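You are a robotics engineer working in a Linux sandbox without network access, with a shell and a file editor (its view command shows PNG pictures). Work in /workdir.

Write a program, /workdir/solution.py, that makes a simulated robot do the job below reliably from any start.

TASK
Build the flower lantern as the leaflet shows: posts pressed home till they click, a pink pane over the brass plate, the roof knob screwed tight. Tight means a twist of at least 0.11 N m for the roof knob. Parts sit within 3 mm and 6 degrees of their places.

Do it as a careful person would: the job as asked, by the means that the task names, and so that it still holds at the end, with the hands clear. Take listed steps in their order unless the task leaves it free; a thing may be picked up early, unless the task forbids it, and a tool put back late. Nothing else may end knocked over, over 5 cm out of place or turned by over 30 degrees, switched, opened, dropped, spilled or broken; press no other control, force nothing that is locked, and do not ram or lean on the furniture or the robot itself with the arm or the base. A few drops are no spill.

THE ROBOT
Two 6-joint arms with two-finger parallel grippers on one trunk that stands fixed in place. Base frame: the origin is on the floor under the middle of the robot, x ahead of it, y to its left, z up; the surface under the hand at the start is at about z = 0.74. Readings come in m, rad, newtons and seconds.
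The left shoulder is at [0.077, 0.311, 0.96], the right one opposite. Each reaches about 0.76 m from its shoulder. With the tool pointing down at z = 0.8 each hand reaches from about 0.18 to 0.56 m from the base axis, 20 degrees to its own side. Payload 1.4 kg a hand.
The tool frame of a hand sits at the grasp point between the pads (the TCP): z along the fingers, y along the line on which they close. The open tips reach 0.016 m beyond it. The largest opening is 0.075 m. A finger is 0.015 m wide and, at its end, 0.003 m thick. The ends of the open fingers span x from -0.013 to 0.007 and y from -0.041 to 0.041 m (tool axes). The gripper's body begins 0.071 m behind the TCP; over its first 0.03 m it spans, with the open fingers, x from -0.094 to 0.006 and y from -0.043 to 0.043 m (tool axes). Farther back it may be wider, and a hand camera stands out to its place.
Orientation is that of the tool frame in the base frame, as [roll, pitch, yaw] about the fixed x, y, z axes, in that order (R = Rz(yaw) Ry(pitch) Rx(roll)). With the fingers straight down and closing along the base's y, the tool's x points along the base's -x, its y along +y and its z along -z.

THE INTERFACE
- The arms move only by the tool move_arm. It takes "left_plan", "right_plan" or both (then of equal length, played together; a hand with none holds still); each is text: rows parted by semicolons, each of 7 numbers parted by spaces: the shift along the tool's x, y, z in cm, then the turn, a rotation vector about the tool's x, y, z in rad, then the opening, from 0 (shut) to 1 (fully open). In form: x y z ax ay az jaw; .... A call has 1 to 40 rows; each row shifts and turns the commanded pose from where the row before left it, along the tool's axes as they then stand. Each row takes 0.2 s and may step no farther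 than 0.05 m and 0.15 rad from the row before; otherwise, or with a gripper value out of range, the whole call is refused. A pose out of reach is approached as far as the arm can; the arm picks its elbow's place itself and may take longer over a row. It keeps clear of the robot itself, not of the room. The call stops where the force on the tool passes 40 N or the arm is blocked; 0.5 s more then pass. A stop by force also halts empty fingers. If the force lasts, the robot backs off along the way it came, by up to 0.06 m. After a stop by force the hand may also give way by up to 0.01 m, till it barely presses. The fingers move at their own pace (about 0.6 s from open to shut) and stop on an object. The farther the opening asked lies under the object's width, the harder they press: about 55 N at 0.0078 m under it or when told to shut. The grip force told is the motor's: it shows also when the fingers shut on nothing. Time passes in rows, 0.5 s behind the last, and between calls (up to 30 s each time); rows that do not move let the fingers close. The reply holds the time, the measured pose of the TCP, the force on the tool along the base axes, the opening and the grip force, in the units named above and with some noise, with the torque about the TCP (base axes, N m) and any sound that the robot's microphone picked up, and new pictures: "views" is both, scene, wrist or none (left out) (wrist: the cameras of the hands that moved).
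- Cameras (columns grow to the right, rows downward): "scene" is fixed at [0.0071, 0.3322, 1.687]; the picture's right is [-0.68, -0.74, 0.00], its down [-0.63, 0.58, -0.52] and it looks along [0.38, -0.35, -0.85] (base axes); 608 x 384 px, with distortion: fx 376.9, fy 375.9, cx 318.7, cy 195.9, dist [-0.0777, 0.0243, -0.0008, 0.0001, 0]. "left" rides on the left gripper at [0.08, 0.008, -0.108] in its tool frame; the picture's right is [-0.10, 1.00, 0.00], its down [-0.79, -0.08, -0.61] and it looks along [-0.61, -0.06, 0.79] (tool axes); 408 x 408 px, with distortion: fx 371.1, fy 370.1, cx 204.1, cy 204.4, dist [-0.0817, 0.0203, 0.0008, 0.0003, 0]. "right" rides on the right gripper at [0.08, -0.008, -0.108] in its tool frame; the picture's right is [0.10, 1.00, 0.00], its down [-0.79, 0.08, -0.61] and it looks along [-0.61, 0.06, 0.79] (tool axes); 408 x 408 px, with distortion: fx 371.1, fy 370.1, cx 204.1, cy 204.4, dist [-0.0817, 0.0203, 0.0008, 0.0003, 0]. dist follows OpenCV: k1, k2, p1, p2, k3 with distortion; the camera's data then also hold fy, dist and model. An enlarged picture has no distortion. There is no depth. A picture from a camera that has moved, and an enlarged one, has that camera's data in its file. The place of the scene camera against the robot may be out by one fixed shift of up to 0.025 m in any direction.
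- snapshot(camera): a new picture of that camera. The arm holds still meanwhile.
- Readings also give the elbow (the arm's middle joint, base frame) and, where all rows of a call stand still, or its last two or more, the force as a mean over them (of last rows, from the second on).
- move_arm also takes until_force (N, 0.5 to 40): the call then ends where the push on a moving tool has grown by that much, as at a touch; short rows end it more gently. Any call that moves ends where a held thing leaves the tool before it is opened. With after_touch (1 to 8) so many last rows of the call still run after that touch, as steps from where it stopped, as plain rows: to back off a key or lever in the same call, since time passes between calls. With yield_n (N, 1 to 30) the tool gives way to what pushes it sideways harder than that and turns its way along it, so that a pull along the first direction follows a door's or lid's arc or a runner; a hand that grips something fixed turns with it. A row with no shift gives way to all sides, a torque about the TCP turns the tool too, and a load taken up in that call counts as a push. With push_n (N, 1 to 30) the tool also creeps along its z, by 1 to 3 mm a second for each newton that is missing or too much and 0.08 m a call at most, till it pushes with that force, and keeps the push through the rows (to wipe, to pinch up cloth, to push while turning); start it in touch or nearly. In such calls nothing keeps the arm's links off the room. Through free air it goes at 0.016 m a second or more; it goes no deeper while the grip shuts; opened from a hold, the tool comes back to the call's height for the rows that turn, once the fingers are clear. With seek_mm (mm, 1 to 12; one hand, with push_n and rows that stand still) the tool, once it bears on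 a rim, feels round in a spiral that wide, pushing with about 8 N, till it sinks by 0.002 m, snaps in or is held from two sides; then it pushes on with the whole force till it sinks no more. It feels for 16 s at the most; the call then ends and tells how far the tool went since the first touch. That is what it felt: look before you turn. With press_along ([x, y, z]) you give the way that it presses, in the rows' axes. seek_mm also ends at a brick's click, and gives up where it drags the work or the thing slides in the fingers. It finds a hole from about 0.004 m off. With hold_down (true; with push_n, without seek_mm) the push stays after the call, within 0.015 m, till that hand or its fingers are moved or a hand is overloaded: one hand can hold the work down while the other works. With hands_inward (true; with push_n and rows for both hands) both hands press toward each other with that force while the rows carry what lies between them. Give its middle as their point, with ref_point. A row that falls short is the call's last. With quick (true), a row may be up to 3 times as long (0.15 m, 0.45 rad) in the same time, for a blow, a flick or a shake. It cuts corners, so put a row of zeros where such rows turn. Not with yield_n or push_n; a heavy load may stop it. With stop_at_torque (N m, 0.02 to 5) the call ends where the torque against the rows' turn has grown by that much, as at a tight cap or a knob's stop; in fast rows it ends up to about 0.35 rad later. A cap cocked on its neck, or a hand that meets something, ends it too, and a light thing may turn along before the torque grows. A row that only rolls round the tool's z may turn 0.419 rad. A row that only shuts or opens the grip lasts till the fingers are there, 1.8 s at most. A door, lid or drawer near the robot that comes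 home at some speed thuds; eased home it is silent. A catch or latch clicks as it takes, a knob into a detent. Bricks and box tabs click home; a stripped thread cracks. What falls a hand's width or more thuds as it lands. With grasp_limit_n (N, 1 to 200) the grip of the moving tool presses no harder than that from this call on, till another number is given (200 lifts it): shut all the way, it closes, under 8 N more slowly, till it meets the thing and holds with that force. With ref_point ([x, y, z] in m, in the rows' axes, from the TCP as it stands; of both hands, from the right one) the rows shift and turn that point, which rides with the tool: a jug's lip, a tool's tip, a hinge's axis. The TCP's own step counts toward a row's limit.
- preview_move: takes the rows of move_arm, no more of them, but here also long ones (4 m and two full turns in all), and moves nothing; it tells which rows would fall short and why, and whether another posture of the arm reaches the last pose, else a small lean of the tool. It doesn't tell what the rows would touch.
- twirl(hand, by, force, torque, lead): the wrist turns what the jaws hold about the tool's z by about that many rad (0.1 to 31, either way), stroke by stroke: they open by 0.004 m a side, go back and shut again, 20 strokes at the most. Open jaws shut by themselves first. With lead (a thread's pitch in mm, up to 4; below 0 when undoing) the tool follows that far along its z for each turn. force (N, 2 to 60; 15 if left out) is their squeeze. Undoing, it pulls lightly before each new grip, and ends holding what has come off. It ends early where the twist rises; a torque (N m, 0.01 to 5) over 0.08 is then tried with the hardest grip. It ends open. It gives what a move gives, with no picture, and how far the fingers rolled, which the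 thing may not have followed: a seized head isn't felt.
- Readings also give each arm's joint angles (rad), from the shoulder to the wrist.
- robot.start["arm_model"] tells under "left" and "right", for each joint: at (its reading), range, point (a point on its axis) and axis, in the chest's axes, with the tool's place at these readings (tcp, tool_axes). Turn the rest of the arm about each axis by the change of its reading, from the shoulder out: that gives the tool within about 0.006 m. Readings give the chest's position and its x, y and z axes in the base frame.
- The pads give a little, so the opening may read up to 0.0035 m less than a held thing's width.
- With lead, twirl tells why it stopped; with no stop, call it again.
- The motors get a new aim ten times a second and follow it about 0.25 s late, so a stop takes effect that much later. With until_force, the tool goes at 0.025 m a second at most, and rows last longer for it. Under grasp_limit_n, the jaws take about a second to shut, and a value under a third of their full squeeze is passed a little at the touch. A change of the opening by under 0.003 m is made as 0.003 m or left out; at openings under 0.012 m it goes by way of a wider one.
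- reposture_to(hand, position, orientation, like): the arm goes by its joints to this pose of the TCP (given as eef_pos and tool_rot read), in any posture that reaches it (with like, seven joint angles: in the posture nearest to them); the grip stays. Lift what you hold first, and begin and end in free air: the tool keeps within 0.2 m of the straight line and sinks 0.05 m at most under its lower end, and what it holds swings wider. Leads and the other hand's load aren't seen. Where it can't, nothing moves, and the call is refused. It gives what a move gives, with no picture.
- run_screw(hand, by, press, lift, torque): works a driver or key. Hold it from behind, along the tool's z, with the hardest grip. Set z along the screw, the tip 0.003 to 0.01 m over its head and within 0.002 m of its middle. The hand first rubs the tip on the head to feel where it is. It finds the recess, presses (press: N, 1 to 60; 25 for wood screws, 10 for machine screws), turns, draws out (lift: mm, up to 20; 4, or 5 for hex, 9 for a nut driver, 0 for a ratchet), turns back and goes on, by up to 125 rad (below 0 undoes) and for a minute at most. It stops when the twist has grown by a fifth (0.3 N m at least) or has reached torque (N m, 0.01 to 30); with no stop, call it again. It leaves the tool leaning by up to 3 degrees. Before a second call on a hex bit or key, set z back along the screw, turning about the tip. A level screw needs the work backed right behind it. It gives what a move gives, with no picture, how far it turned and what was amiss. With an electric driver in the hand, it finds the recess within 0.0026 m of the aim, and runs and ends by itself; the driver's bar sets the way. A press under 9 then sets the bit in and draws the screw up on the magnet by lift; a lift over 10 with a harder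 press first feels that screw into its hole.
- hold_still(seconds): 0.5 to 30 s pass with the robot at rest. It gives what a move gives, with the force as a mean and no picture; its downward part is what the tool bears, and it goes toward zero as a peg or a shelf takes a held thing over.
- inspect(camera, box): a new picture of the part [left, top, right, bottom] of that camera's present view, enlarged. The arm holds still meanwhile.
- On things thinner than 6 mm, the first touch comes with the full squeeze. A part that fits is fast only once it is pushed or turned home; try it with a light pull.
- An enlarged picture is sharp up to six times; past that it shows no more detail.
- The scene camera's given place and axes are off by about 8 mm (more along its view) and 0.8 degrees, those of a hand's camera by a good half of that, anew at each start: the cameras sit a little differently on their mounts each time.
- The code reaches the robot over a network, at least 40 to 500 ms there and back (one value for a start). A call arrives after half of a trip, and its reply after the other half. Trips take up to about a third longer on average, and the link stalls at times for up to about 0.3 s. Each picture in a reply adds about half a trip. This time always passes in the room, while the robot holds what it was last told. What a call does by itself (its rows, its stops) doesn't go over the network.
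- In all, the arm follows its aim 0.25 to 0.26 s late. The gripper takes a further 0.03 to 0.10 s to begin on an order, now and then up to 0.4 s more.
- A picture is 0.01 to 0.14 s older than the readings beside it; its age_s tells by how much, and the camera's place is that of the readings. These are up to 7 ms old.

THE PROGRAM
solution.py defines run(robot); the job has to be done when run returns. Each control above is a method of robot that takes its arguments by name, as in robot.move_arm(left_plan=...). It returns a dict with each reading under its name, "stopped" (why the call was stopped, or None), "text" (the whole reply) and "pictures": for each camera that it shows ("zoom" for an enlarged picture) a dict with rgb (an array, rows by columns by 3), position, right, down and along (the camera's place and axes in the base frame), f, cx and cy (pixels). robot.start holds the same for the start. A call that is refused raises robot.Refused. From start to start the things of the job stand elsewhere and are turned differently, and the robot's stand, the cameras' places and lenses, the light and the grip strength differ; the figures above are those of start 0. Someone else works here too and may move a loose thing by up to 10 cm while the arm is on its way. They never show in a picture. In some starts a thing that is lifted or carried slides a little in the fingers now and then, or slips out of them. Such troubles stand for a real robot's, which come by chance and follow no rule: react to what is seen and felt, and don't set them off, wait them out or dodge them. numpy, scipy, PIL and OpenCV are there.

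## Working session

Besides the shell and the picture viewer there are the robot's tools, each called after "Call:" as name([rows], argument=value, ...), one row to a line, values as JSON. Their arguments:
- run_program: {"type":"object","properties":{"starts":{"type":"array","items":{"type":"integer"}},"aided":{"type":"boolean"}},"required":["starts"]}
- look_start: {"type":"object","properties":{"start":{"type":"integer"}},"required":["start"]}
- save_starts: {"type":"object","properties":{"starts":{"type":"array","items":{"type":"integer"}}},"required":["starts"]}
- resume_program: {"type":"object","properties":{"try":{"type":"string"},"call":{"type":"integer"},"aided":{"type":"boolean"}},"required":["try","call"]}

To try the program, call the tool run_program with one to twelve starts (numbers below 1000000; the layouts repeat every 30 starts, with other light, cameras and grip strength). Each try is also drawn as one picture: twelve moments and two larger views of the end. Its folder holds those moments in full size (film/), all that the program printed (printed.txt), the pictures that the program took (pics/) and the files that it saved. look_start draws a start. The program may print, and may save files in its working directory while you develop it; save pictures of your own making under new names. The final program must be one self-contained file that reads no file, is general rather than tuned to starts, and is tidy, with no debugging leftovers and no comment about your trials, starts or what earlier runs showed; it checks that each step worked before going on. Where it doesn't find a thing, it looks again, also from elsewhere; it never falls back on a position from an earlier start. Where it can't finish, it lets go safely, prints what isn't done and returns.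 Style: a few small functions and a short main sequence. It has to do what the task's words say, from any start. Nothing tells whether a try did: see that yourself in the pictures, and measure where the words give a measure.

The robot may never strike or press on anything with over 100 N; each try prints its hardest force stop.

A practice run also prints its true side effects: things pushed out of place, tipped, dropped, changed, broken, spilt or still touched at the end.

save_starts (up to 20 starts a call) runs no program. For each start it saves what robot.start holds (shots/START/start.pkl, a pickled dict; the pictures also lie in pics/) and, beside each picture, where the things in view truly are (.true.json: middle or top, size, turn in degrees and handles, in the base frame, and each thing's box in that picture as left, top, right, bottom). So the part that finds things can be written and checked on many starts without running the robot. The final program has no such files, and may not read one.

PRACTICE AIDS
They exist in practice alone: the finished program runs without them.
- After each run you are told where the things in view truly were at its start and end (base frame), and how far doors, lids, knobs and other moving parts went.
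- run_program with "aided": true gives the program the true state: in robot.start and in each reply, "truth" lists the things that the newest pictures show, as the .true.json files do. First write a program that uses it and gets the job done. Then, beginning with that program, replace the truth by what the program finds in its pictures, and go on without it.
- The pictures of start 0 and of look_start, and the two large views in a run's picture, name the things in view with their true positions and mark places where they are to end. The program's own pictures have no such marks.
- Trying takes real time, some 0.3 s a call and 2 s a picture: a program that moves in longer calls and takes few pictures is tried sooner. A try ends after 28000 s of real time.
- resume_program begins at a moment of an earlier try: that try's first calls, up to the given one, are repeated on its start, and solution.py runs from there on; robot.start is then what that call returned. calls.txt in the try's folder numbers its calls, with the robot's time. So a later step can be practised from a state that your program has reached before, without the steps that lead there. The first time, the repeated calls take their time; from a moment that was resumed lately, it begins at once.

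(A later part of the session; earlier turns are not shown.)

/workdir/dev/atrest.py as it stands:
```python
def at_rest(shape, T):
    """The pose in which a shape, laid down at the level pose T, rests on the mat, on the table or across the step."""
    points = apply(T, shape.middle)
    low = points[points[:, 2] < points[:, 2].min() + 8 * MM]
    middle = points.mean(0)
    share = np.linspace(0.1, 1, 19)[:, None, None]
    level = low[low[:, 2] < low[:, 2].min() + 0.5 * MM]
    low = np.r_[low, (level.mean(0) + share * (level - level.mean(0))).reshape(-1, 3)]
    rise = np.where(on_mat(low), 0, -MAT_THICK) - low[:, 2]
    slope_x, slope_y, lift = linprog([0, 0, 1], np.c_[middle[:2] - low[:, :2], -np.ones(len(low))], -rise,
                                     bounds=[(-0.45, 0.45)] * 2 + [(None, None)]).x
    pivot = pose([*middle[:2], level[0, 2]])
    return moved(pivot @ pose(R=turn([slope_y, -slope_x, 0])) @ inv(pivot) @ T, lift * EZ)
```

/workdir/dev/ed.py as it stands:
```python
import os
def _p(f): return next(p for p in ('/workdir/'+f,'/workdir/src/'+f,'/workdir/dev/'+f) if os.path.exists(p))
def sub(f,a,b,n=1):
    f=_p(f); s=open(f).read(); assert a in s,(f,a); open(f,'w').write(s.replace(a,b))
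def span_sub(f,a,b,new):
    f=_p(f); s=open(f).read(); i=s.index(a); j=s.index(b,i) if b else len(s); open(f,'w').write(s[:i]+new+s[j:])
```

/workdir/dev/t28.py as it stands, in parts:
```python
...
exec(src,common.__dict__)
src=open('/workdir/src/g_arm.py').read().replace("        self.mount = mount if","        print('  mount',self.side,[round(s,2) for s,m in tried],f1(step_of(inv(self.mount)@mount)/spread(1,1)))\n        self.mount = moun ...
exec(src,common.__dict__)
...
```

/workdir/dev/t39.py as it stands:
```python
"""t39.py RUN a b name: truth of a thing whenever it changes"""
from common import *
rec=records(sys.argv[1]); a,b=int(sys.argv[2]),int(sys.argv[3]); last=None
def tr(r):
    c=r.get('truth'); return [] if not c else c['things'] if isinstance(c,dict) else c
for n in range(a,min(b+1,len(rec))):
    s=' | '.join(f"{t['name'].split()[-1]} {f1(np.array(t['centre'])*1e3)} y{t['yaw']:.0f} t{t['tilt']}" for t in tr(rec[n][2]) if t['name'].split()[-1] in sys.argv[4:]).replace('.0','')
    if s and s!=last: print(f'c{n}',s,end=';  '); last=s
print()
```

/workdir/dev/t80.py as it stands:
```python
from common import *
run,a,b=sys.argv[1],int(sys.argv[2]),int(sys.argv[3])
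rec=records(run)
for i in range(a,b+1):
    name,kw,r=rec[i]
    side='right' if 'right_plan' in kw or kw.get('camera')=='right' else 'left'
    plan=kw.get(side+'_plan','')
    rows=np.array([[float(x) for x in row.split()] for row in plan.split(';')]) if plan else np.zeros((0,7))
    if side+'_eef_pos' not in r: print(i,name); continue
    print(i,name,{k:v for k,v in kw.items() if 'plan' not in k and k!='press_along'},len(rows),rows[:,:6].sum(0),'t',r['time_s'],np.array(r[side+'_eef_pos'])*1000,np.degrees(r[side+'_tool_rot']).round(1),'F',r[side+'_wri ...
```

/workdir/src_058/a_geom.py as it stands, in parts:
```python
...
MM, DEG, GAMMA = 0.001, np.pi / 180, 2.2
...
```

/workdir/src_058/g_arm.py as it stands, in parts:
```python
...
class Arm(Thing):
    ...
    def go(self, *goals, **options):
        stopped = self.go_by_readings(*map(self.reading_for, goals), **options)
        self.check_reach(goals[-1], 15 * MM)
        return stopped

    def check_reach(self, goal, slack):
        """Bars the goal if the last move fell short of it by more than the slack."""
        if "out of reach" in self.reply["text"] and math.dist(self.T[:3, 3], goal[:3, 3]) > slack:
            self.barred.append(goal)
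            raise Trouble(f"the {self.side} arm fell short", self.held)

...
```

```bash
cd /workdir; cat src/h_parts.py src/d_vision.py
```

```text
# ---------------------------------------------------------------- the parts

# Tints, as weights of the logarithms of red, green and blue.
BROWN, WHITE, PINK, BRASS = np.array([[1, -1.5, 0.5], [0, 0, 0.4], [1, -1, 0], [0, 1, -1]])
TILTS = (10, 0, 20, 30, -10, 40, -20, 50, -30, 60, 70)


def hold(tilt, height, x=0, y=0, yaw=0, reach=7):
    """The hand's pose on a part, with the fingertips reaching beyond a point of it (mm and degrees)."""
    return hand_pose(np.array([x, y, height]) * MM, yaw * DEG, tilt * DEG) @ pose((reach - 16) * MM * EZ)


def holds(places, tilts=TILTS):
    """Holds at each tilt and place: how low on the part the fingertips come, then x, y and yaw."""
    return [hold(tilt, lowest + 7 * (np.cos(tilt * DEG) + abs(np.sin(tilt * DEG))), *place)
            for tilt in tilts for lowest, *place in places]


def tipping_holds(height):
    """Holds with which a part can be laid down or stood up."""
    return [hold(tilt, height, reach=reach) for reach in (8, 4)
            for tilt in (-40, 50, -50, 40, -130, 140, -140, 130, -80, 100, -170)]


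class Part(Thing):
    """A part of the kit. It looks the same after each of `turns` equal turns about its upright.

    Its body is `width` wide between the fingers and `height` high; its `foot` points go into its seat first (mm).
    `tips` maps the angles at which it can rest tipped over to how much better it must fit them than upright.
    It is fitted with those of its holds that are tilted little, since a tilted wrist gives way under a push.
    """

    def __init__(self, name, shape, turns, width, height, holds, tipping=(), tips=(), foot=((0, 0, 0),), local=None,
                 tint=None):
        super().__init__(shape, local, name=name)
        self.turns, self.width, self.centre, self.foot = turns, width * MM, height / 2 * MM * EZ, np.array(foot) * MM
        self.holds, self.tipping, self.tips, self.tint = holds, list(tipping), dict(tips), tint
        self.fitting = [grasp for grasp in holds if np.pi - lean_of(grasp) < 35 * DEG]
        self.clicked = self.fitted = self.found_again = False
        self.origin = self.seat = Seat(local)
        self.gripped = None

    def turned(self, T):
        return [T @ upright(0, 0, 0, 2 * np.pi * k / self.turns) for k in range(self.turns)]

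    def nearest_turn(self, T, like=None):
        """Of the poses that look like T, the one that is turned most like the part, or like another pose."""
        yaw = yaw_of(inv(T) @ (self.T if like is None else like))
        return T @ upright(0, 0, 0, yaw if self.turns > 4 else yaw - wrap(yaw, 2 * np.pi / self.turns))

    def tipped(self, degrees):
        """Its pose when it is tipped over by that much, resting on a level with its middle over the origin."""
        T = pose(R=turn(degrees * DEG * EY))
        return moved(T, -np.r_[apply(T, self.centre)[:2], apply(T, self.shape.middle)[:, 2].min()])

    def doubt(self, shift, lean, twist):
        """The covariance of its pose if it may have shifted along the board's axes, leant and turned (mm, degrees)."""
        idle = self.turns > 4 and abs(self.T[2, 2]) > 0.8
        J = block_diag(*[self.T[:3, :3].T] * 2) * spread(shift, [lean, lean, 0.01 if idle else twist])
        return J @ J.T

    def nearby(self):
        """Guesses for its pose, if it may have shifted or leant a little."""
        shifts, doubt = np.r_[[[0, 0]], 3.5 * ROUND[::6], 8 * ROUND[::4]] * MM, self.doubt([3, 3, 0.5], 1.5, 3)
        return ([(moved(self.local, [x, y, 0]), doubt, 12, 4 * np.hypot(x, y)) for x, y in shifts]
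                + [(self.local @ pose(R=turn(lean * DEG * EX)), doubt, 6, 0.02) for lean in (-2.5, 2.5)])

    def hand_to(self, holder):
        self.local, self.holder = inv(holder.T) @ self.T if holder else self.T, holder


class Seat(Thing):
    """A part's place, on another part or on the board, into which it goes down by `depth` (lengths in mm).

    The part is clear of all round it at the height `top`, and surely in the seat's mouth once it is `bite` deep.
    The hand should come to it turned by `swing` from the way that its arm points, and reach `play` beyond it.
    """

    def __init__(self, local, holder=None, depth=0, top=0, bite=2.5, swing=0, play=0):
        super().__init__(None, local, holder)
        self.depth, self.top, self.bite = depth * MM, max(top, depth) * MM, bite * MM
        self.swing, self.play = swing, play * MM


def kit():
    posts = [Part("post", post_shape(), 4, 20, 110, holds([[56], [42], [72]]), tipping_holds(64), {90: 0.05},
                  local=upright(0.06, 0.15 + 0.06 * k)) for k in range(4)]
    panes = [Part("pane", pane_shape(), 2, 3, 98, holds([[70, -8], [58, -18], [78], [82, 10]]),
                  foot=[[38, 0, 0], [-38, 0, 0]], local=upright(0.043, -0.15 - 0.06 * k)) for k in range(4)]
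    base = Part("base", base_shape(), 1, 56, 24, holds([[25.5, 0, 0, yaw] for yaw in (0, 30, -30, 60, -60)]), local=np.eye(4))
    cup = Part("cup", cup_shape(), 24, 44, 20, holds([[8]]), tipping_holds(10), {90: 0.15, 180: 0.25})
    candle = Part("candle", candle_shape(), 24, 36, 44, holds([[21]]), tipping_holds(30), {90: 0.05}, tint=WHITE)
    frame = Part("frame", frame_shape(), 4, 29, 11, holds([[2, 0, 46.4], [2, 0, -46.4]]), foot=[[45, 45, 0], [45, -45, 0]])
    roof = Part("roof", roof_shape(), 4, 28, 62, holds([[44, 0, 0, yaw] for yaw in (0, 30, -30)]))
    knob = Part("knob", knob_shape(), 24, 28, 28, holds([[10]]), tipping_holds(18), {64: 0.15, 90: 0.15, 180: 0.06},
                tint=BROWN)
    return posts, panes, [base, cup, candle, frame, roof, knob]


def on_mat(points):
    return (np.abs(np.asarray(points)[..., :2] - MAT_MIDDLE) < MAT_HALF).all(-1)


# ---------------------------------------------------------------- fitting shapes to pictures

def on_level(T, rays, height=0.0):
    """Where the rays of a camera at pose T meet a level plane."""
    rays = rays @ T[:3, :3].T
    return T[:3, 3] + rays * (T[2, 3] - height) / np.maximum(-rays[:, 2:], 0.05)


class View(Thing):
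    """A picture and the pose of its camera, which rides on a hand."""

    def __init__(self, picture, local, holder=None):
        super().__init__(None, local, holder)
        self.hand = [Thing(holder.shape, inv(local), self)] if holder else []
        self.rgb = np.asarray(picture["rgb"], np.float32)
        self.light = self.rgb ** GAMMA
        self.focal = np.array([picture["f"], picture.get("fy", picture["f"])])
        self.centre = np.array([picture["cx"], picture["cy"]])
        self.dist = np.array(picture.get("dist", np.zeros(5)), float)
        self.size = np.array(self.rgb.shape[1::-1])

    def pixels(self, local):
        xy = np.clip(local[..., :2] / np.maximum(local[..., 2:], 1e-3), -1.5, 1.5)
        x, y = xy[..., 0], xy[..., 1]
        k1, k2, p1, p2 = self.dist[:4]
        r2 = x * x + y * y
        radial = 1 + r2 * (k1 + r2 * k2)
        bent = [x * radial + 2 * p1 * x * y + p2 * (r2 + 2 * x * x), y * radial + 2 * p2 * x * y + p1 * (r2 + 2 * y * y)]
        return np.stack(bent, -1) * self.focal + self.centre

    def project(self, points):
        return self.pixels(apply(inv(self.T), points))

    def rays(self, pixels):
        """Directions of the pixels in the camera's axes."""
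        plain = (np.asarray(pixels, float).reshape(-1, 1, 2) - self.centre) / self.focal
        xy = cv2.undistortPoints(plain, np.eye(3), self.dist).reshape(-1, 2)
        return np.c_[xy, np.ones(len(xy))]

    def inside(self, pixels, margin=3):
        return np.all((pixels > margin) & (pixels < self.size - 1 - margin), -1)

    def colours(self, pixels, image=None):
        grid = pixels.reshape(-1, pixels.shape[-2], 2).astype(np.float32)
        values = cv2.remap(self.rgb if image is None else image, grid, None, cv2.INTER_LINEAR,
                           borderMode=cv2.BORDER_REPLICATE)
        return values.reshape(pixels.shape[:-1] + values.shape[2:])

    def heights(self, things=()):
        """Per pixel, the height at which it shows the hand, one of the things or the table."""
        columns, rows = np.meshgrid(*(np.arange(2, size, 4) for size in self.size))
        ground = on_level(self.T, self.rays(np.dstack([columns, rows])), -MAT_THICK)
        heights = relief(self.T[:3, 3], ground, [*self.hand, *things]).reshape(rows.shape)
        return cv2.resize(heights.astype(np.float32), tuple(self.size), interpolation=cv2.INTER_NEAREST)

    def tinted(self, weights):
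        """Per pixel, from 0 to 1, how much more of a tint it has than its surroundings."""
        tint = np.log(cv2.blur(self.rgb, (3, 3)) + 15) @ weights
        level = np.clip(100 * (tint - np.percentile(tint, 70)), 0, 255).astype(np.uint8)
        return np.clip((level - 3.0 - cv2.medianBlur(level, 151)) / 9, 0, 1).astype(np.float32)

    def at(self, image, points, others):
        """The image's values at those of the points that are in sight."""
        pixels = self.project(points)
        seen = self.inside(pixels) & ~hidden(self.T[:3, 3], points, [*self.hand, *others])
        return self.colours(pixels, image)[seen]

    def visible(self, thing, others):
        """Indices of the thing's edge pieces that this camera should see."""
        shape, T, eye = thing.shape, thing.T, self.T[:3, 3]
        points = apply(T, shape.middle)
        ahead = (points - eye) @ self.T[:3, 2] > 0.03
        index = np.flatnonzero(shape.facing(apply(inv(T), eye)) & ahead & self.inside(self.project(points)))
        for end in (-0.7, 0.7):
            ends = apply(T, shape.middle[index] + end * shape.half[index])
            index = index[~hidden(eye, ends, [*self.hand, *others])] if len(index) else index
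        return index


class Edges:
    """The edges that a picture shows near the places where a thing's edge pieces are expected."""

    def __init__(self, view, thing, others, radius):
        index = view.visible(thing, others)
        shape = thing.shape
        a, b = (view.project(apply(thing.T, shape.middle[index] + s * shape.half[index])) for s in (-1, 1))
        long_enough = np.linalg.norm(b - a, axis=1) > 1.5
        self.view, self.thing, self.radius, self.index = view, thing, radius, index[long_enough]
        self.points, half = shape.middle[self.index], (b - a)[long_enough] / 2
        self.ruling = shape.kind[self.index] == RULING
        self.normal = unit(half[:, ::-1] * [-1, 1])
        self.origin = view.project(apply(thing.T, self.points))
        self.weight = np.minimum(1, np.linalg.norm(half, axis=1) / 3)
        self.miss = np.full(len(self.index), np.inf)
        if len(self.index):
            self.search(half, radius)

    def search(self, half, radius):
        across = np.arange(-radius - 3, radius + 3.1, 0.5)
        along = np.linspace(-0.7, 0.7, 5)
        grid = (self.origin[:, None, None] + along[:, None, None] * half[:, None, None]
                + across[:, None] * self.normal[:, None, None])
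        profile = self.view.colours(grid, self.view.light).mean(1)
        level = GAMMA * (gaussian_filter1d(profile.mean(2), 4, axis=1) + 25 ** GAMMA)
        step = np.linalg.norm(gaussian_filter1d(profile, 1.3, axis=1, order=1), axis=2)
        ridge = -5 * gaussian_filter1d(profile.mean(2), 2.2, axis=1, order=2)
        response = np.where(self.ruling[:, None], ridge, step)
        left, top, right = response[:, :-2], response[:, 1:-1], response[:, 2:]
        peak = (top > left) & (top >= right) & (np.abs(across[1:-1]) <= radius)
        strength = np.where(peak, top / level[:, 1:-1], 0)
        place = across[1:-1] + 0.25 * (right - left) / np.maximum(2 * top - left - right, 1e-6)
        best = np.argsort(-strength, 1)[:, :4]
        self.places = np.take_along_axis(place, best, 1)
        self.sure = np.clip((np.take_along_axis(strength, best, 1) - 0.015) / 0.05, 0, 1)

    def equations(self, scale):
        """Rows, misses and weights of the pieces for a small motion of the thing in the board's frame."""
        view, world = self.view, apply(self.thing.T, self.points)
        local = apply(inv(view.T), world)
        offset = ((view.pixels(local) - self.origin) * self.normal).sum(1)
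        misses = self.places - offset[:, None]
        votes = self.sure / (1 + (misses / scale) ** 2) ** 2
        pick = np.arange(len(votes)), votes.argmax(1)
        self.miss = np.where(self.sure[pick] > 0.1, misses[pick], np.inf)
        gain = self.normal * view.focal / local[:, 2:]
        push = np.c_[gain, -(gain * local[:, :2]).sum(1) / local[:, 2]] @ view.T[:3, :3].T
        return np.c_[push, np.cross(world, push)], misses[pick], votes[pick] * self.weight


class Fit:
    """Adjusts poses till things lie on the pictures' edges.

    `free` maps each thing or camera that may move to how far it may be off: six deviations or their covariance.
    """

    def __init__(self, free, others=()):
        self.nodes, self.others, self.edges = list(free), others, []
        self.expected = [node.local.copy() for node in free]
        self.prior = block_diag(*(np.linalg.inv(doubt) if doubt.ndim > 1 else np.diag(doubt ** -2)
                                  for doubt in free.values()))

    def refine(self, views, things, radii, anchors=()):
        """Looks for the things' edges within each radius in turn; the anchors are in their places already."""
        others = list(dict.fromkeys([*things, *anchors, *self.others]))
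        for radius in radii:
            found = [Edges(view, thing, others, min(radius, 3) if thing in anchors else radius)
                     for view in views for thing in [*things, *anchors]]
            self.edges = [edges for edges in found if len(edges.index)]
            for narrowing in np.geomspace(0.7, 0.2, 5):
                self.improve(narrowing)
        return self

    def undo(self):
        for node, local in zip(self.nodes, self.expected):
            node.local = local

    def improve(self, narrowing):
        astray = np.concatenate([step_of(inv(local) @ node.local) for node, local in zip(self.nodes, self.expected)])
        H, g = self.prior, -self.prior @ astray
        for edges in self.edges:
            scale = max(0.7, narrowing * edges.radius)
            rows, misses, weights = edges.equations(scale)
            J = np.zeros((len(rows), len(g)))
            for i, node in enumerate(self.nodes):
                sign = (node in edges.thing.chain()) - (node in edges.view.chain())
                R, p = node.T[:3, :3], node.T[:3, 3]
                J[:, 6 * i:6 * i + 6] = sign * np.c_[rows[:, :3] @ R, (rows[:, 3:] - np.cross(p, rows[:, :3])) @ R]
            weights = weights / max(1.0, scale) ** 2
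            H, g = H + J.T @ (weights[:, None] * J), g + J.T @ (weights * misses)
        self.covariance = np.linalg.inv(H)
        for node, step in zip(self.nodes, (self.covariance @ g).reshape(-1, 6)):
            node.local = node.local @ nudge(step)

    def doubt(self, node):
        i = 6 * self.nodes.index(node)
        return self.covariance[i:i + 6, i:i + 6]

    def support(self, *things):
        """How many of the things' pieces lie on an edge, and how many were looked for."""
        hits = [np.abs(edges.miss) < 1 for edges in self.edges if edges.thing in things]
        return sum(int(hit.sum()) for hit in hits), sum(len(hit) for hit in hits)

    def share(self, *things):
        hits, sought = self.support(*things)
        return hits / (sought + 3)

    def evidence(self):
        """How well those pieces lie on edges that would move in the picture if the things rose or sank."""
        total = 0
        for edges in self.edges:
            rows, _, votes = edges.equations(1.6)
            crowd = (np.linalg.norm(edges.origin - edges.origin[:, None], axis=2) < 5) @ edges.weight
            total += np.minimum(1, 2 * MM * np.abs(rows[:, 2])) / np.maximum(crowd, 1) @ (votes - 0.3 * edges.weight)
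        return total
```

```bash
cd /workdir/dev; python3 - <<'E'
from ed import *
sub('g_arm.py','''        self.check_reach(goals[-1], 15 * MM)
        return stopped
''','''        if goals:
            self.check_reach(goals[-1], 15 * MM)
        return stopped
''')
E
./sm 058_start473; ./around 058_start473 "nothing to stand" 45 10 | cut -c1-220 | head -120
```

```text
#finding c0 
  located base lead 1.00 1.00 13 .1,0,11.8 lean .1 yaw 0
  located roof lead .44 1.14 13 -166.1,-310.8,31.1 lean .2 yaw 8.9
  located roof lead .42 1.20 16 -166.0,-310.9,31.0 lean .1 yaw 9.0
  located frame lead .65 1.43 16 -166.1,348.1,5.6 lean 1.0 yaw 6.3
  located frame lead .64 1.43 19 -166.1,348.1,5.6 lean .1 yaw 6.2
  located candle lead .98 .48 19 -29.2,359.0,21.9 lean .3 yaw 0
  located cup lead .94 .26 19 -94.1,220.0,10.0 lean .4 yaw 0
  located knob lead .87 .33 19 -181.2,-194.0,14.0 lean .2 yaw 0
  located knob lead .96 .41 22 -181.1,-194.0,13.8 lean .1 yaw 0
#cup c55 [r20.0]
  SAID Trying again, as the cup was not caught. c 66
  FIND ['cup'] c 66
  located cup lead .58 .23 3 -142.2,159.2,10.5 lean .7 yaw 0
#cup c75 [r10.0] cup;[l*10.0][r10.0] cand;
#setting c136 [r10.0][r10.0] base;
#posts c167 [l*30.0][r20.0](snap) post;[l30.0]
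    c258 {'push_n': 5, 'seek_mm': 4} the left tool went since the first touch: [-.0002, -.0002, 0] post;[r15.0](snap)[l*20.0][r20.0]
  SAID Trying again, as the post found nothing to stand on. c 327
  FIND ['post', 'base'] c 327
  located base lead 1.00 1.00 3 -124.8,-69.5,11.6 lean 0 yaw -.2[r19.6]
  SAID Trying again, as the post found nothing to stand on. c 341
  FIND ['post', 'base'] c 341
  located base lead 1.00 1.00 3 -124.9,-69.4,11.7 lean 0 yaw -.2[r19.6]
  SAID Trying again, as the post found nothing to stand on. c 356
  FIND ['post', 'base'] c 356
  located base lead 1.00 1.00 3 -124.8,-69.4,11.7 lean .1 yaw -.2[r19.7]
  SAID Stopped, as the post found nothing to stand on. Not done: posts, panes, frame and roof, knob. c 371[r19.7]
    c378 {'until_force': 8} stopped in row 3 (right hand): the force on the tool changed by as much as was asked
END c 382 cpu 255 real 1952
  FINAL post .5,0,.9,0,0,.2
  chose right  tilt 15.0 0,-2.3,59.3 headings 0,-.3
  n0265 pick r board 263/275  .1,.7,-.4,-.2,0,-.1
  settled post .92 -.7,-.4,0,-.2,0,.2
  n0269 pick r board 164/169  -.1,.3,-.1,0,0,-.1
  picked True .0193 -.4,0,-.8,.1,.1,.3
  pushed 8 -.3,-.1,-.5,.1,.1,.6 -2.1,-.4,9.5
    c272 move_arm {'push_n': 12} heard: snap
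  pushed 12 .2,0,-1.8,.1,.1,.5 -3.7,-.9,12.8
  n0279 release r board 259/267  -.4,-.7,.2,.1,0,.2 | base 39/54 -.3,0,0,0,0,.3
  settled post .89 -.2,-.8,.7,-.2,0,89.7
== post c 279 t 591.5
  chose left REST tilt 20.0 -3.1,0,73.4 headings 0,0
  n0281 pick l board 82/86  -.2,-.3,-.6,.1,-.1,0
  settled post .95 -.6,.1,.2,.1,0,-.2
  n0287 pick l board 75/80  .4,-.3,-.5,0,.1,0
  picked True .0193 .2,-.1,.7,-.4,-.3,.4
  n0292 watch l board 201/201  .2,-.2,.1,0,0,.1 | base 0/0 0,0,0,0,0,0 | post 84/141 0,0,0,0,0,-.1
  pushed 5 .3,.9,-.7,-.1,.1,-.2 1.9,-2.5,6.3
  sunk .3,.9,-.7,-.1,.1,-.2 1.9,-2.5,6.3
  n0299 release l board 260/261  -.3,1.3,.7,-.2,0,-.1 | base 0/0 0,0,0,0,0,0
  settled post .91 -.3,-.1,.5,.2,-.1,0
  chose right  tilt 20.0 -3.1,0,73.4 headings -.2,.1
  n0301 pick r board 292/296  .5,.7,-.2,-.1,0,-.1
  settled post .94 3.7,.2,-.1,.1,-1.7,-.3
  n0303 pick r board 278/279  -.4,-.4,.1,0,0,.1
  settled post .94 -4.2,-.1,.2,-.1,2.0,.1
  n0305 pick r board 282/284  .8,.6,-.3,0,0,-.1
  settled post .92 4.3,.2,.1,.2,-2.0,.2
  n0308 pick r board 199/201  .2,.3,-.1,0,-.1,-.1
  SHIFTED .4,-.1,-15.9,-.1,-.2,0
  SHIFTED -2.0,-.2,-16.6,0,.4,0
  SHIFTED -.6,-.1,-13.7,0,-.1,0
  picked True .0193 -17.3,-.1,-44.0,-.6,.2,.3
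  SHIFTED .9,-.1,0,0,-.1,0
  n0317 watch r board 243/248  -.2,.1,0,0,0,.1 | base 95/112 .1,-.1,0,0,0,-.2 | post 44/103 0,0,0,0,0,0
  n0320 watch r board 254/262  -.3,-.3,-.3,0,0,0 | base 128/157 .1,.2,0,0,0,-.2 | post 64/153 .1,.1,0,0,0,0
  settled base .78 0,0,0,0,0,0
  aligned .4,-.1,13.9,.1,0,.1 0,-.7,1.5
  pushed 5 0,.4,5.6,.1,.1,.2 .1,.7,1.3
  pushed 5 -.6,-.1,-3.1,0,.2,.2 -3.7,-1.3,-.3
  pushed 5 .1,.4,-10.1,.1,0,.2 -.4,.2,1.3
  n0325 watch r board 210/219  -.3,-.1,-.3,0,0,0 | base 109/122 0,-.1,0,0,0,.2 | post 41/91 0,0,0,0,0,0
  entered .3,.6,-9.8,.1,0,.1 -.4,.2,1.3
  pushed 5 .3,.8,-16.2,.1,0,.2 -.4,0,1.3
  SAID Trying again, as the post found nothing to stand on. c 327
  FIND ['post', 'base'] c 327
  settled base .90 .1,-.3,-.4,0,0,-.1
  located base lead 1.00 1.00 3 on None -124.8,-69.5,11.6 lean 0 yaw -.2
== aside post c 334
  chose right  tilt 19.6 -2.6,-.2,120.8 headings 0,0
  n0337 watch r board 135/137  .3,.8,.1,-.2,.1,-.1 | base 0/0 -.1,0,0,0,0,0 | post 46/103 0,.1,0,.1,0,0
  pushed 5 -1.8,.7,-8.6,.2,.1,.3 .6,0,1.2
  pushed 5 -1.2,.6,-16.5,.2,.1,.3 -.2,.7,1.1
  SAID Trying again, as the post found nothing to stand on. c 341
  FIND ['post', 'base'] c 341
```

```bash
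cd /workdir/dev; python3 t39.py 058_start473 296 330 post; python3 t80.py 058_start473 299 328 | cut -c1-200; ls ../runs/058_start473 | grep -E "n03[01]"
```

```text
c296 post 553,230,807 y-90 t0 | post 429,30,807 y-90 t0 | post 413,-124,821 y-180 t0 | post 413,-214,821 y-90 t0;  c308 post 553,230,807 y-90 t0 | post 429,31,807 y-90 t0 | post 413,-124,821 y-180 t0 | post 413,-214,821 y-90 t0;  c310 post 553,230,807 y-90 t0 | post 429,31,826 y-90 t1 | post 413,-124,821 y-180 t0 | post 413,-214,821 y-90 t0;  c312 post 553,230,807 y-90 t0 | post 429,31,848 y-90 t1 | post 413,-124,821 y-180 t0 | post 413,-214,821 y-90 t0;  c314 post 553,230,807 y-90 t0 | post 429,31,863 y-90 t0 | post 413,-124,821 y-180 t0 | post 413,-214,821 y-90 t0;  c316 post 553,230,807 y-90 t0 | post 322,-216,887 y-91 t2 | post 413,-124,821 y-180 t0 | post 413,-214,821 y-90 t0;  c318 post 553,230,807 y-90 t0 | post 322,-215,881 y-90 t2 | post 413,-124,821 y-180 t0 | post 413,-214,821 y-90 t0;  c319 post 553,230,807 y-90 t0 | post 323,-215,881 y-90 t2 | post 413,-124,821 y-180 t0 | post 413,-214,821 y-90 t0;  c322 post 553,230,807 y-90 t0 | post 323,-214,873 y-90 t2 | post 413,-124,821 y-180 t0 | post 413,-214,821 y-90 t0;  c323 post 553,230,807 y-90 t0 | post 322,-214,864 y-90 t2 | post 413,-124,821 y-180 t0 | post 413,-214,821 y-90 t0;  c324 post 553,230,807 y-90 t0 | post 323,-214,857 y-90 t2 | post 413,-124,821 y-180 t0 | post 413,-214,821 y-90 t0;  c326 post 553,230,807 y-90 t0 | post 323,-214,851 y-90 t2 | post 413,-124,821 y-180 t0 | post 413,-214,821 y-90 t0;  c327 post 553,230,807 y-90 t0 | post 323,-214,883 y-90 t2 | post 413,-124,821 y-180 t0 | post 413,-214,821 y-90 t0;  c328 post 553,230,807 y-90 t0 | post 233,-420,976 y-90 t21 | post 413,-124,821 y-180 t0 | post 413,-214,821 y-90 t0;  c329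 post 553,230,807 y-90 t0 | post 233,-421,976 y-90 t21 | post 413,-124,821 y-180 t0 | post 413,-214,821 y-90 t0;  
299 snapshot
300 move_arm {} 18 [ 14.9   38.47 -12.96   0.04   0.37  -0.01] t 630.6 [237.  418.  995.1] [179.7  -1.8 179.5] F [0.4, -0.2, 0.8] M [0.0, 0.02, -0.01] op 0.0363 None None
301 move_arm {} 20 [-15.46  42.78  13.3    0.07  -0.31  -0.01] t 635.6 [402.6  20.2 883.4] [-179.3   15.9 -178.8] F [-5.1, -5.9, -0.3] M [0.05, 0.01, 0.06] op 0.0363 None None
302 snapshot
303 move_arm {} 8 [-0.21 -0.07  0.26  0.02 -0.04  0.01] t 638.8 [407.3  18.4 881.9] [-178.3   17.8 -179.6] F [0.6, -0.2, 1.3] M [-0.01, 0.04, 0.01] op 0.0363 None None
304 snapshot
305 move_arm {} 8 [-0.03  0.13 -0.1  -0.01  0.03 -0.01] t 642.0 [406.8  19.2 884.1] [-178.    16.3 -179.5] F [0.8, 0.0, 1.7] M [-0.04, 0.04, 0.01] op 0.0363 None None
306 snapshot
307 move_arm {} 7 [-0.51  0.17  7.02 -0.02 -0.03 -0.  ] t 644.8 [431.6  20.4 818.2] [-179.1   17.8 -179.6] F [0.5, 0.4, 3.0] M [-0.01, 0.0, -0.06] op 0.0363 None None
308 move_arm {} 1 [0. 0. 0. 0. 0. 0.] t 645.9 [431.3  20.4 817.4] [-179.1   17.8 -179.4] F [0.7, 1.0, 2.6] M [0.0, 0.0, -0.06] op 0.0193 None None
309 snapshot
310 move_arm {} 3 [-0.77 -0.04 -2.38  0.   -0.   -0.  ] t 647.7 [432.1  20.6 837.6] [-179.    17.7 -179.4] F [0.2, 0.9, -2.0] M [0.06, -0.03, 0.01] op 0.0193 None None
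311 snapshot
312 move_arm {} 3 [-0.63 -0.04 -1.97 -0.    0.    0.  ] t 649.7 [432.1  20.9 859.4] [-179.    17.7 -179.3] F [1.0, -0.1, -2.9] M [0.01, -0.08, -0.07] op 0.0193 None None
313 snapshot
314 move_arm {} 3 [-0.47 -0.03 -1.49 -0.    0.    0.  ] t 651.6 [432.3  20.2 874.5] [-179.    17.8 -179.4] F [-1.0, -1.4, -2.5] M [0.04, -0.08, -0.03] op 0.0193 None None
315 snapshot
316 move_arm {} 18 [  9.97 -23.96  -5.07  -0.03   0.04   0.  ] t 657.1 [ 320.1 -219.2  897.1] [ 179.5   15.2 -179.8] F [3.4, 1.5, -0.3] M [-0.04, 0.03, -0.07] op 0.0193 None None
317 snapshot
318 move_arm {} 2 [ 0.18  0.12  0.53 -0.01 -0.   -0.  ] t 659.1 [ 319.9 -217.7  891. ] [ 178.9   15.7 -179.8] F [2.5, 0.8, 0.5] M [-0.09, 0.04, -0.05] op 0.0193 None None
319 move_arm {} 2 [ 0.02  0.02  0.14  0.    0.   -0.  ] t 660.2 [ 320.4 -217.4  890.2] [ 179.    15.6 -179.6] F [0.0, -0.7, 1.5] M [-0.06, 0.0, -0.04] op 0.0193 None None
320 snapshot
321 inspect
322 move_arm {'push_n': 5} 5 [0. 0. 0. 0. 0. 0.] t 663.9 [ 320.2 -217.   882.1] [ 179.    15.5 -179.5] F [0.1, 0.7, 1.3] M [0.0, 0.07, -0.04] op 0.0193 None None
323 move_arm {'push_n': 5} 5 [0. 0. 0. 0. 0. 0.] t 665.6 [ 319.7 -217.2  873.5] [ 179.1   15.4 -179.5] F [-3.7, -1.3, -0.3] M [0.0, 0.02, -0.01] op 0.0193 None None
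324 move_arm {'push_n': 5} 5 [0. 0. 0. 0. 0. 0.] t 667.4 [ 320.1 -217.   866.5] [ 179.    15.5 -179.5] F [-0.4, 0.2, 1.3] M [-0.03, 0.1, -0.03] op 0.0193 None None
325 snapshot
326 move_arm {'push_n': 5} 4 [0. 0. 0. 0. 0. 0.] t 669.7 [ 320.2 -216.8  860.3] [ 179.    15.5 -179.4] F [-0.4, 0.0, 1.3] M [-0.03, 0.07, -0.03] op 0.0193 None None
327 move_arm {} 4 [-0.91  0.01 -3.3   0.   -0.    0.  ] t 671.2 [ 320.4 -217.7  892.7] [ 179.    15.7 -179.6] F [-0.4, 0.3, -1.9] M [0.02, -0.07, -0.03] op 0.0193 None None
328 move_arm {} 12 [  6.59 -18.92 -11.45  -0.03   0.31   0.01] t 674.6 [ 237.3 -411.2  990.5] [ 176.9   -1.9 -179.6] F [-3.0, 1.2, -2.1] M [0.02, -0.03, -0.02] op 0.0193 None None
n0301a.jpg
n0303a.jpg
n0305a.jpg
n0308a.jpg
n0317a.jpg
```

```bash
cd /workdir/dev; ls ../runs/058_start473/pics | sed -n 1,400p | grep -E "^(30[0-9]|31[0-9]|32[0-9])" | head -40; cat t81.py; cat t82.py; cat mont.py
```

```text
302_right.json
302_right.png
312_right.json
312_right.png
315_left.json
315_left.png
321_left.json
321_left.png
323_left.json
323_left.png
325_left.json
325_left.png
"""t81.py RUN: evidence of every follow_hold guess, with the true error"""
from common import *
import re
run=os.path.basename(glob.glob(f'/workdir/runs/{sys.argv[1]}*')[0])
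R=Replay(run); states={}
for n,tag,st in read_states(run):
    if tag=='look': states.setdefault(n,st)
L=open(f'/workdir/runs/{run}/log.txt').read().split('\n')
W=World(R); out=[]; carried=True
def tr(r):
    c=r.get('truth'); return [] if not c else c['things'] if isinstance(c,dict) else c
ctx=''
for i,l in enumerate(L):
    if 'chose' in l: carried=True
    if re.match(r'  (aligned|pushed|entered|picked)',l): ctx=l.split()[0]
    m=re.match(r'  n(\d+) watch (\w)',l)
    if not m: continue
    c=int(m[1]); load_state(W,states[c])
    for a in W.arms: a.read([r[2] for r in R.rec[:c+1] if 'left_opening' in r[2]][-1])
    arm=W.arms[m[2]=='r']; part=arm.held
    if 'SHIFTED' in L[i-1]: part.local=part.local@inv(nudge(np.array(L[i-1].split()[1].split(','),float)*spread(1,1)))
    view=View(unpack(R.rec[c][2])['pictures'][arm.side],arm.mount,arm)
    before,T0=part.local,arm.local
    Fit({arm:arm.doubt()},W.things()).refine([view],[W.board],(8,4,2)); T1=arm.local; arm.local=T0
    mid=apply(T1@before,part.centre)+[0.493,0,0.748]
    ts=[np.array(t['centre']) for t in tr(R.rec[c][2]) if part.name in t['name']]
    true=min(ts,key=lambda t:math.dist(t,mid)) if ts else None
    play, cost = (in_hand(arm, 1, 1.2, 0.6), 0.6) if carried else (in_hand(arm, 0.5, 0.3, 0.2), 1.5)
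    guesses = [(slide, play, (6, 2.5)) for slide in np.arange(-18, 19, 1.5)]
    guesses += [(0, in_hand(arm, size, size / 2, size), (4 * size, 6, 2.5)) for size in (4, 10)]
    rows=[]
    for slide,doubt,radii in guesses:
        part.local = moved(before, -slide * MM * arm.T[2, :3])
        fit = Fit({part: doubt}, W.things()).refine([view], W.with_load(part), radii)
        rows.append((slide,fit.evidence(),*fit.support(*W.with_load(part)),(apply(T1@part.local,part.centre)[2]+0.748-(true[2] if true is not None else np.nan))*1e3,*(step_of(inv(before)@part.local)/spread(1,1))))
    out.append(dict(run=run,c=c,name=part.name,carried=carried,ctx=ctx,pressing=pressing(arm),rows=np.array(rows)))
    carried=False
pickle.dump(out,open(f'/tmp/fh_{run}.pkl','wb'))
import pickle,glob,numpy as np,collections
np.set_printoptions(precision=1,suppress=True,linewidth=200)
D=sum([pickle.load(open(f,'rb')) for f in sorted(glob.glob('/tmp/fh_*.pkl'))],[])
def choose(d,rule):
    r=d['rows']; sl=r[:,0]; cost=0.6 if d['carried'] else 1.5
    h=np.where(sl>0,cost*np.minimum(1,sl/3),-sl/2); h[-2:]=4.5 if d['pressing'] else 8
    ev=r[:,1].copy()
    if rule=='old': h[sl<-3]=99
    if rule=='floor': h[sl<-3]=99; ev=np.maximum(ev,0)
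    return np.argmax(ev-h)
if __name__=='__main__':
  print(len(D))
  for d in D:
    a,b=choose(d,'old'),choose(d,'floor'); r=d['rows']
    if np.abs(r[a,5:]).max()>1.5 or a!=b and abs(r[a,0]-r[b,0])>1.6:
        print(d['run'][9:],d['c'],d['name'][:4],'C' if d['carried'] else '-','P' if d['pressing'] else '-',d['ctx'][:4],'null ev %.1f %d/%d z%.1f'%tuple(r[12,1:5]),'| old %.1f ev %.1f %d/%d z%.1f'%tuple(r[a,:5]),r[a,5:],'' if a==b else '| new %.1f'%r[b,0])
  for n in ('post','pane','cup','candle','base','frame','roof','knob'):
    z=np.array([d['rows'][12,4] for d in D if d['name']==n]); ev=np.array([d['rows'][12,1] for d in D if d['name']==n]); print(n,len(z),np.nanpercentile(z,[5,25,50,75,95]),np.percentile(ev,[0,5,25,50,75]))
#!/usr/bin/env python3
import sys,cv2,numpy as np,os
def mont(ims,out,cols=3,size=None):
    if size: ims=[cv2.resize(i,(size,int(size*i.shape[0]/i.shape[1])),interpolation=cv2.INTER_AREA if size<i.shape[1] else cv2.INTER_CUBIC) for i in ims]
    h=max(i.shape[0] for i in ims);w=max(i.shape[1] for i in ims)
    ims=[cv2.copyMakeBorder(i,0,h-i.shape[0],0,w-i.shape[1],0) for i in ims]
    while len(ims)%cols: ims.append(np.zeros_like(ims[0]))
    cv2.imwrite(out,np.vstack([np.hstack(ims[i:i+cols]) for i in range(0,len(ims),cols)]))
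if __name__=='__main__':
    ims=[]
    for f in filter(os.path.exists,sys.argv[4:]):
        i=cv2.imread(f); cv2.putText(i,os.path.basename(f)[:-4],(3,12),0,0.45,(0,255,255),1); ims.append(i)
    mont(ims,'/workdir/v/'+sys.argv[1]+'.png',int(sys.argv[2]),int(sys.argv[3]))
```

```bash
cd /workdir/dev; cat common.py; cat dbg.py; cat tr.py; cat x7.py
```

```text
import sys,pickle,glob,json,time
sys.path.insert(0,'/workdir/dev')
for f in sorted(glob.glob('/workdir/src/*.py')): exec(compile(open(f).read(),f,'exec'))
from mont import mont
from scipy.optimize import linprog
exec(open("/workdir/dev/atrest.py").read())
np.set_printoptions(precision=2,suppress=True,linewidth=200)
def campose(p):
    u,_,v=np.linalg.svd(np.c_[p['right'],p['down'],p['along']]); return pose(p['position'],u@v)
def load(run): return {n:(p,a) for n,p,a in pickle.load(open(f'/workdir/runs/{run}/log.pkl','rb'))}
def rectify(v,x0,x1,y0,y1,z=0,res=1.0):
    X,Y=np.meshgrid(np.arange(x1,x0,-res),np.arange(y1,y0,-res),indexing='ij')
    px=v.project(np.dstack([X,Y,np.full_like(X,z)])*MM)
    return (v.colours(px)*v.inside(px)[...,None]).astype(np.uint8)[...,::-1]
def gam(rgb): return (255*(np.asarray(rgb)/255.)**0.6).astype(np.uint8)
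def draw(fit,view,k=2,things=None):
    im=cv2.resize(gam(view.rgb)[...,::-1],None,fx=k,fy=k,interpolation=cv2.INTER_CUBIC).copy()
    for e in fit.edges:
        if e.view is not view: continue
        s=e.thing.shape
        a,b=(view.project(apply(e.thing.T,s.middle[e.index]+t*s.half[e.index])) for t in(-.5,.5))
        for p,q,m in zip(a,b,e.miss):
            c=(0,255,0) if abs(m)<1 else (0,0,255) if np.isfinite(m) else (255,128,0)
            cv2.line(im,tuple((((p+.5)*k-.5)*16).astype(int)),tuple((((q+.5)*k-.5)*16).astype(int)),c,1,cv2.LINE_AA,4)
    return im
def records(run):
    out=[]
    with open(glob.glob(f'/workdir/runs/{run}*/rec.pkl')[0],'rb') as f:
        while True:
            try: out.append(pickle.load(f))
            except Exception: return out
def unpack(d):
    d=dict(d); d['pictures']={c:{**p,'rgb':cv2.imdecode(p['rgb'],1)} for c,p in d['pictures'].items()}; return d
class Diverged(BaseException): pass
class Replay:
    class Refused(Exception): pass
    def __init__(self,run): self.rec=records(run); self.start=unpack(self.rec[0][2]); self.n=0
    def __getattr__(self,name):
        def call(**kw):
            self.n+=1
            if self.n>=len(self.rec) or self.rec[self.n][0]!=name: raise Diverged(self.n,name)
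            return unpack(self.rec[self.n][2])
        return call
import os
_src=open('/workdir/dev/dbg.py').read()
for _a,_b in (('def f1','def truths'),('def overlay','_states = open'),('def read_states','def resumed'),('def seat_err','def tilt_of')): exec(_src[_src.index(_a):_src.index(_b)])
def tilt_of(T): return np.arctan2(-T[2, 0], -T[2, 2]) / DEG
def offline(run, call=None):
    """World at a checkpoint of a run; the robot replays the calls that follow."""
    run=os.path.basename(glob.glob(f'/workdir/runs/{run}*')[0])
    R=Replay(run); n,tag,st=[s for s in read_states(run) if call is None or s[0]<=call][-1]
    W=World(R); load_state(W,st); R.n=n
    for a in W.arms: a.read([r[2] for r in R.rec[:n+1] if 'left_opening' in r[2]][-1])
    return W,R


import pickle, sys, time, os, traceback
np.set_printoptions(precision=1, suppress=True, linewidth=200)
_log = open('log.txt', 'w', buffering=1)
_G = dict(n=0, W=None, robot=None, pics=True)
def log(*a): _log.write(' '.join(map(str, a)) + '\n')
def f1(v): return ','.join(f'{x:.1f}' for x in np.ravel(v))
def sd(T): return f1(step_of(T) / spread(1, 1))
def truths(r):
    c = r['truth']; return c['things'] if isinstance(c, dict) else c
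class Recorder:
    def __init__(self, robot):
        self.r, self.Refused, self.start, self.f, self.n = robot, robot.Refused, robot.start, open('rec.pkl', 'wb'), 0
        self.put('start', {}, robot.start); _G['robot'] = self; self.last = robot.start
    def put(self, name, kw, reply):
        d = dict(reply); d['pictures'] = {c: {**p, 'rgb': cv2.imencode('.png', np.ascontiguousarray(p['rgb']), [16, 1])[1]} for c, p in (reply.get('pictures') or {}).items()}
        pickle.dump((name, kw, d), self.f); self.f.flush()
    def __getattr__(self, name):
        def call(**kw):
            reply = getattr(self.r, name)(**kw); self.put(name, kw, reply); self.n += 1; self.last = reply if 'time_s' in reply else self.last
            if reply.get('pictures'): self.lastpic = reply
            extra = [l for l in reply['text'].split('\n') if not l.startswith(('stops so far', 'time_s', 'left_', 'right_', 'chest', 'left joints', 'right joints', 'truth')) and name not in ('snapshot', 'inspect')]
            if extra or reply['stopped']: log(f'    c{self.n}', name, {k: v for k, v in kw.items() if 'plan' not in k and k != 'press_along'}, ' | '.join(extra)[:600 if name == 'twirl' else 200])
            return reply
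        return call
def overlay(fit, view):
    im = (255 * (view.rgb[..., ::-1] / 255.) ** 0.7).astype(np.uint8).copy()
    for e in fit.edges:
        if e.view is not view: continue
        s = e.thing.shape
        a, b = (view.project(apply(e.thing.T, s.middle[e.index] + t * s.half[e.index])) for t in (-.5, .5))
        for p, q, m in zip(a, b, e.miss):
            c = (0, 255, 0) if abs(m) < 1 else (0, 0, 255) if np.isfinite(m) else (255, 128, 0)
            cv2.line(im, tuple((p * 16).astype(int)), tuple((q * 16).astype(int)), c, 1, cv2.LINE_AA, 4)
    return im
def dump_state(W):
    allt = [W.board] + W.posts + W.panes + W.loose + W.arms
    ix = lambda t: None if t is None else allt.index(t)
    return dict(parts=[(None if p.local is None else p.local.copy(), ix(p.holder), (p.name, getattr(p, 'clicked', 0), getattr(p, 'fitted', 0), (p.seat.local, ix(p.seat.holder), p.seat.depth) if hasattr(p, 'seat') else None)) for p in allt], stand=W.stand.local,
                arms=[dict(state=a.calibration.state.copy(), P=a.calibration.P.copy(), mount=a.mount, jaw=a.jaw, held=ix(a.held), located=a.located, angles=a.angles, reading=a.reading, opening=a.opening) for a in W.arms])
def load_state(W, st):
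    allt = [W.board] + W.posts + W.panes + W.loose + W.arms
    for p, (local, h, name) in zip(allt, st['parts']): p.local, p.holder, p.clicked = local, None if h is None else allt[h], name[1] is True
    for p, (local, h, name) in zip(allt, st['parts']):
        if len(name) > 2 and name[3]: p.fitted, p.seat = name[2], Seat(name[3][0], None if name[3][1] is None else allt[name[3][1]], name[3][2] / MM)
    for p in allt: p.gripped = p.local
    for a, d in zip(W.arms, st['arms']):
        a.calibration.state, a.calibration.P = d['state'], d['P']; a.held = None if d['held'] is None else allt[d['held']]
        for k in ('mount', 'jaw', 'located', 'angles', 'reading', 'opening'): setattr(a, k, d[k])
        a.shape = hand_shape(a.opening); a.errors = a.calibration.errors(a.angles, a.calibration.state)
_states = open('states.pkl', 'wb')
def checkpoint(W, tag):
    pickle.dump((_G['robot'].n, tag, dump_state(W)), _states); _states.flush()
def read_states(run):
    out = []
    with open(f'/workdir/runs/{run}/states.pkl', 'rb') as f:
        while True:
            try: out.append(pickle.load(f))
            except EOFError: return out
def resumed(robot, run, call):
    with open(f'/workdir/runs/{run}/rec.pkl', 'rb') as f: st = pickle.load(f)[2]
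    st['pictures'] = {c: {**p, 'rgb': cv2.imdecode(p['rgb'], 1)} for c, p in st['pictures'].items()}
    now, robot.start = robot.start, st; robot.n = call
    robot.f.seek(0); robot.f.truncate()
    with open(f'/workdir/runs/{run}/rec.pkl', 'rb') as f:
        for i in range(call + 1):
            r = pickle.load(f)
            if 'left_opening' in r[2]: now = robot.last = r[2]
            pickle.dump(r if i == 0 else (r[0], r[1], {**r[2], 'pictures': {}}), robot.f)
    W = World(robot); load_state(W, [s for n, t, s in read_states(run) if n == call][-1])
    for a in W.arms: a.read(now)
    if W.base.holder is None: W.base.local = upright(*W.base.T[:2, 3], 0, yaw_of(W.base.T))
    return W
_look = World.look
def look(self, arm, *a, **k):
    _G['W'] = self; checkpoint(self, 'look'); c = _G['robot'].n; fit = _look(self, arm, *a, **k); _G['n'] += 1
    who = sys._getframe(1).f_code.co_name
    views = fit.views
    if _G['pics']:
        for i, v in enumerate(views): cv2.imwrite(f'n{c:04d}{"abcde"[i]}.jpg', overlay(fit, v))
    sup = lambda *t: '%d/%d' % fit.support(*t)
    log(f'  n{c:04d}', who, arm.side[0], 'board', sup(self.board), '' if fit.anchored else 'ADRIFT', sd(inv(fit.expected[0]) @ arm.local),
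        *[f'| {p.name} {sup(p)} {sd(inv(e) @ p.local)}' for p, e in list(zip(fit.nodes, fit.expected))[1:]])
    return fit
World.look = look
_settle = World.settle
def settle(self, views, part, guesses):
    a = part.T; s = _settle(self, views, part, guesses)
    if not isinstance(part.holder, Arm) and sys._getframe(1).f_code.co_name != 'locate': log('  settled', part.name, f'{s:.2f}', sd(inv(a) @ part.T))
    return s
World.settle = settle
def traced(name, after=None, before=None):
    fn = globals()[name]
    def wrapper(*a, **k):
        if before: before(*a, **k)
        out = fn(*a, **k)
        if after: after(out, *a, **k)
        return out
    globals()[name] = wrapper
def seat_err(part, seat): return sd(inv(part.nearest_turn(seat.T)) @ part.T)
def tilt_of(T): return np.arctan2(-T[2, 0], -T[2, 2]) / DEG
traced('next_move', lambda o, W, p, g, *a: log('  chose', o[0].side, '' if o[2] is g else 'REST', 'tilt', f1(tilt_of(o[1])), f1(o[1][:3, 3] / MM), 'headings', f1([heading(p.T @ o[1]) / DEG, heading(o[3] @ o[1]) / DEG])))
traced('put_in', lambda o, W, p, s, *a, **k: log('  FINAL', p.name, seat_err(p, s)), lambda W, p, *a, **k: (checkpoint(W, p.name), log('==', p.name, 'c', _G['robot'].n, 't', _G['robot'].last['time_s'])))
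traced('align', lambda o, W, arm, s: log('  aligned', seat_err(arm.held, s), f1(arm.force)))
def _pd(o, arm, force, s, **k):
    if arm.held and _G.get('seat'): log('  pushed', force, seat_err(arm.held, _G['seat']), f1(arm.force))
traced('push_down', _pd)
traced('carry', None, lambda W, p, seat, *a, **k: _G.update(seat=seat))
traced('set_down', None, lambda W, arm, seat, *a, **k: _G.update(seat=seat))
traced('enter', lambda o, W, arm, s, *a: log('  entered', seat_err(arm.held, s), f1(arm.force)))
traced('sink', lambda o, W, arm, s: log('  sunk', seat_err(arm.held, s), f1(arm.force)))
traced('pick', lambda o, W, arm, p, g, r: log('  picked', o, arm.opening, sd(inv(g) @ inv(p.local))))
traced('press_home', None, lambda W, p, seat: (_G.update(seat=seat), checkpoint(W, 'press')))
def _fh(W, arm, view, *a, **k): _G['fh'] = arm.held.local
def _fh2(o, W, arm, view, *a, **k):
    d = step_of(inv(_G['fh']) @ arm.held.local) / spread(1, 1)
    if np.abs(d).max() > .6: log('  SHIFTED', f1(d))
traced('follow_hold', _fh2, _fh)
traced('locate', lambda o, W, views, p, seats: log('  located', p.name, f'lead {o[0]:.2f} {o[1]:.2f}', len(views), 'on', getattr(p.holder, 'name', None), f1(apply(p.T, p.centre) / MM), 'lean', f1(lean_of(p.T) / DEG), 'yaw', f1(yaw_of(p.T) / DEG)))
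traced('showing', lambda o, W, v, t, p, *a: log('  showing', p.name, f'{o:.2f}'))
traced('recover', None, lambda W, ps: ps and (checkpoint(W, 'recover'), log('  FIND', [p.name for p in ps], 'c', _G['robot'].n)))
traced('set_aside', None, lambda W, p, *a, **k: (checkpoint(W, p.name), log('== aside', p.name, 'c', _G['robot'].n)))
def print(*a, _print=print, **k): _print(*a, **k); log('  SAID', *a, 'c', _G['robot'].n)
traced('regrip', lambda o, W, arm, k, s: log('  gap', f1(o / MM), 'roof', f1(yaw_of(W.roof.local) / DEG), 'base', sd(W.base.T)))
traced('roll', lambda o, arm, k, a, *r, **kw: kw and log('  rolled', f1(a / DEG), o, arm.reply[arm.side + '_moment'], f1(arm.force)))
RESUME = None
def _wrap(name, fn):
    def step(W):
        log('#####', name, 'c', _G['robot'].n, 'cpu', round(time.process_time()), 'real', round(time.time() - _T0))
        try: fn(W)
        except Trouble: raise
        except BaseException: log(traceback.format_exc()); raise
        checkpoint(W, name)
    return step
STEPS = {name: _wrap(name, fn) for name, fn in STEPS.items()}
_run, _T0 = run, time.time()
def run(robot):
    global World
    robot = Recorder(robot)
    if RESUME:
        W = resumed(robot, *RESUME[:2]); World = lambda robot: W
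        for name in list(STEPS)[:RESUME[2]]: del STEPS[name]
    _run(robot); log('END c', robot.n, 'cpu', round(time.process_time()), 'real', round(time.time() - _T0))
```

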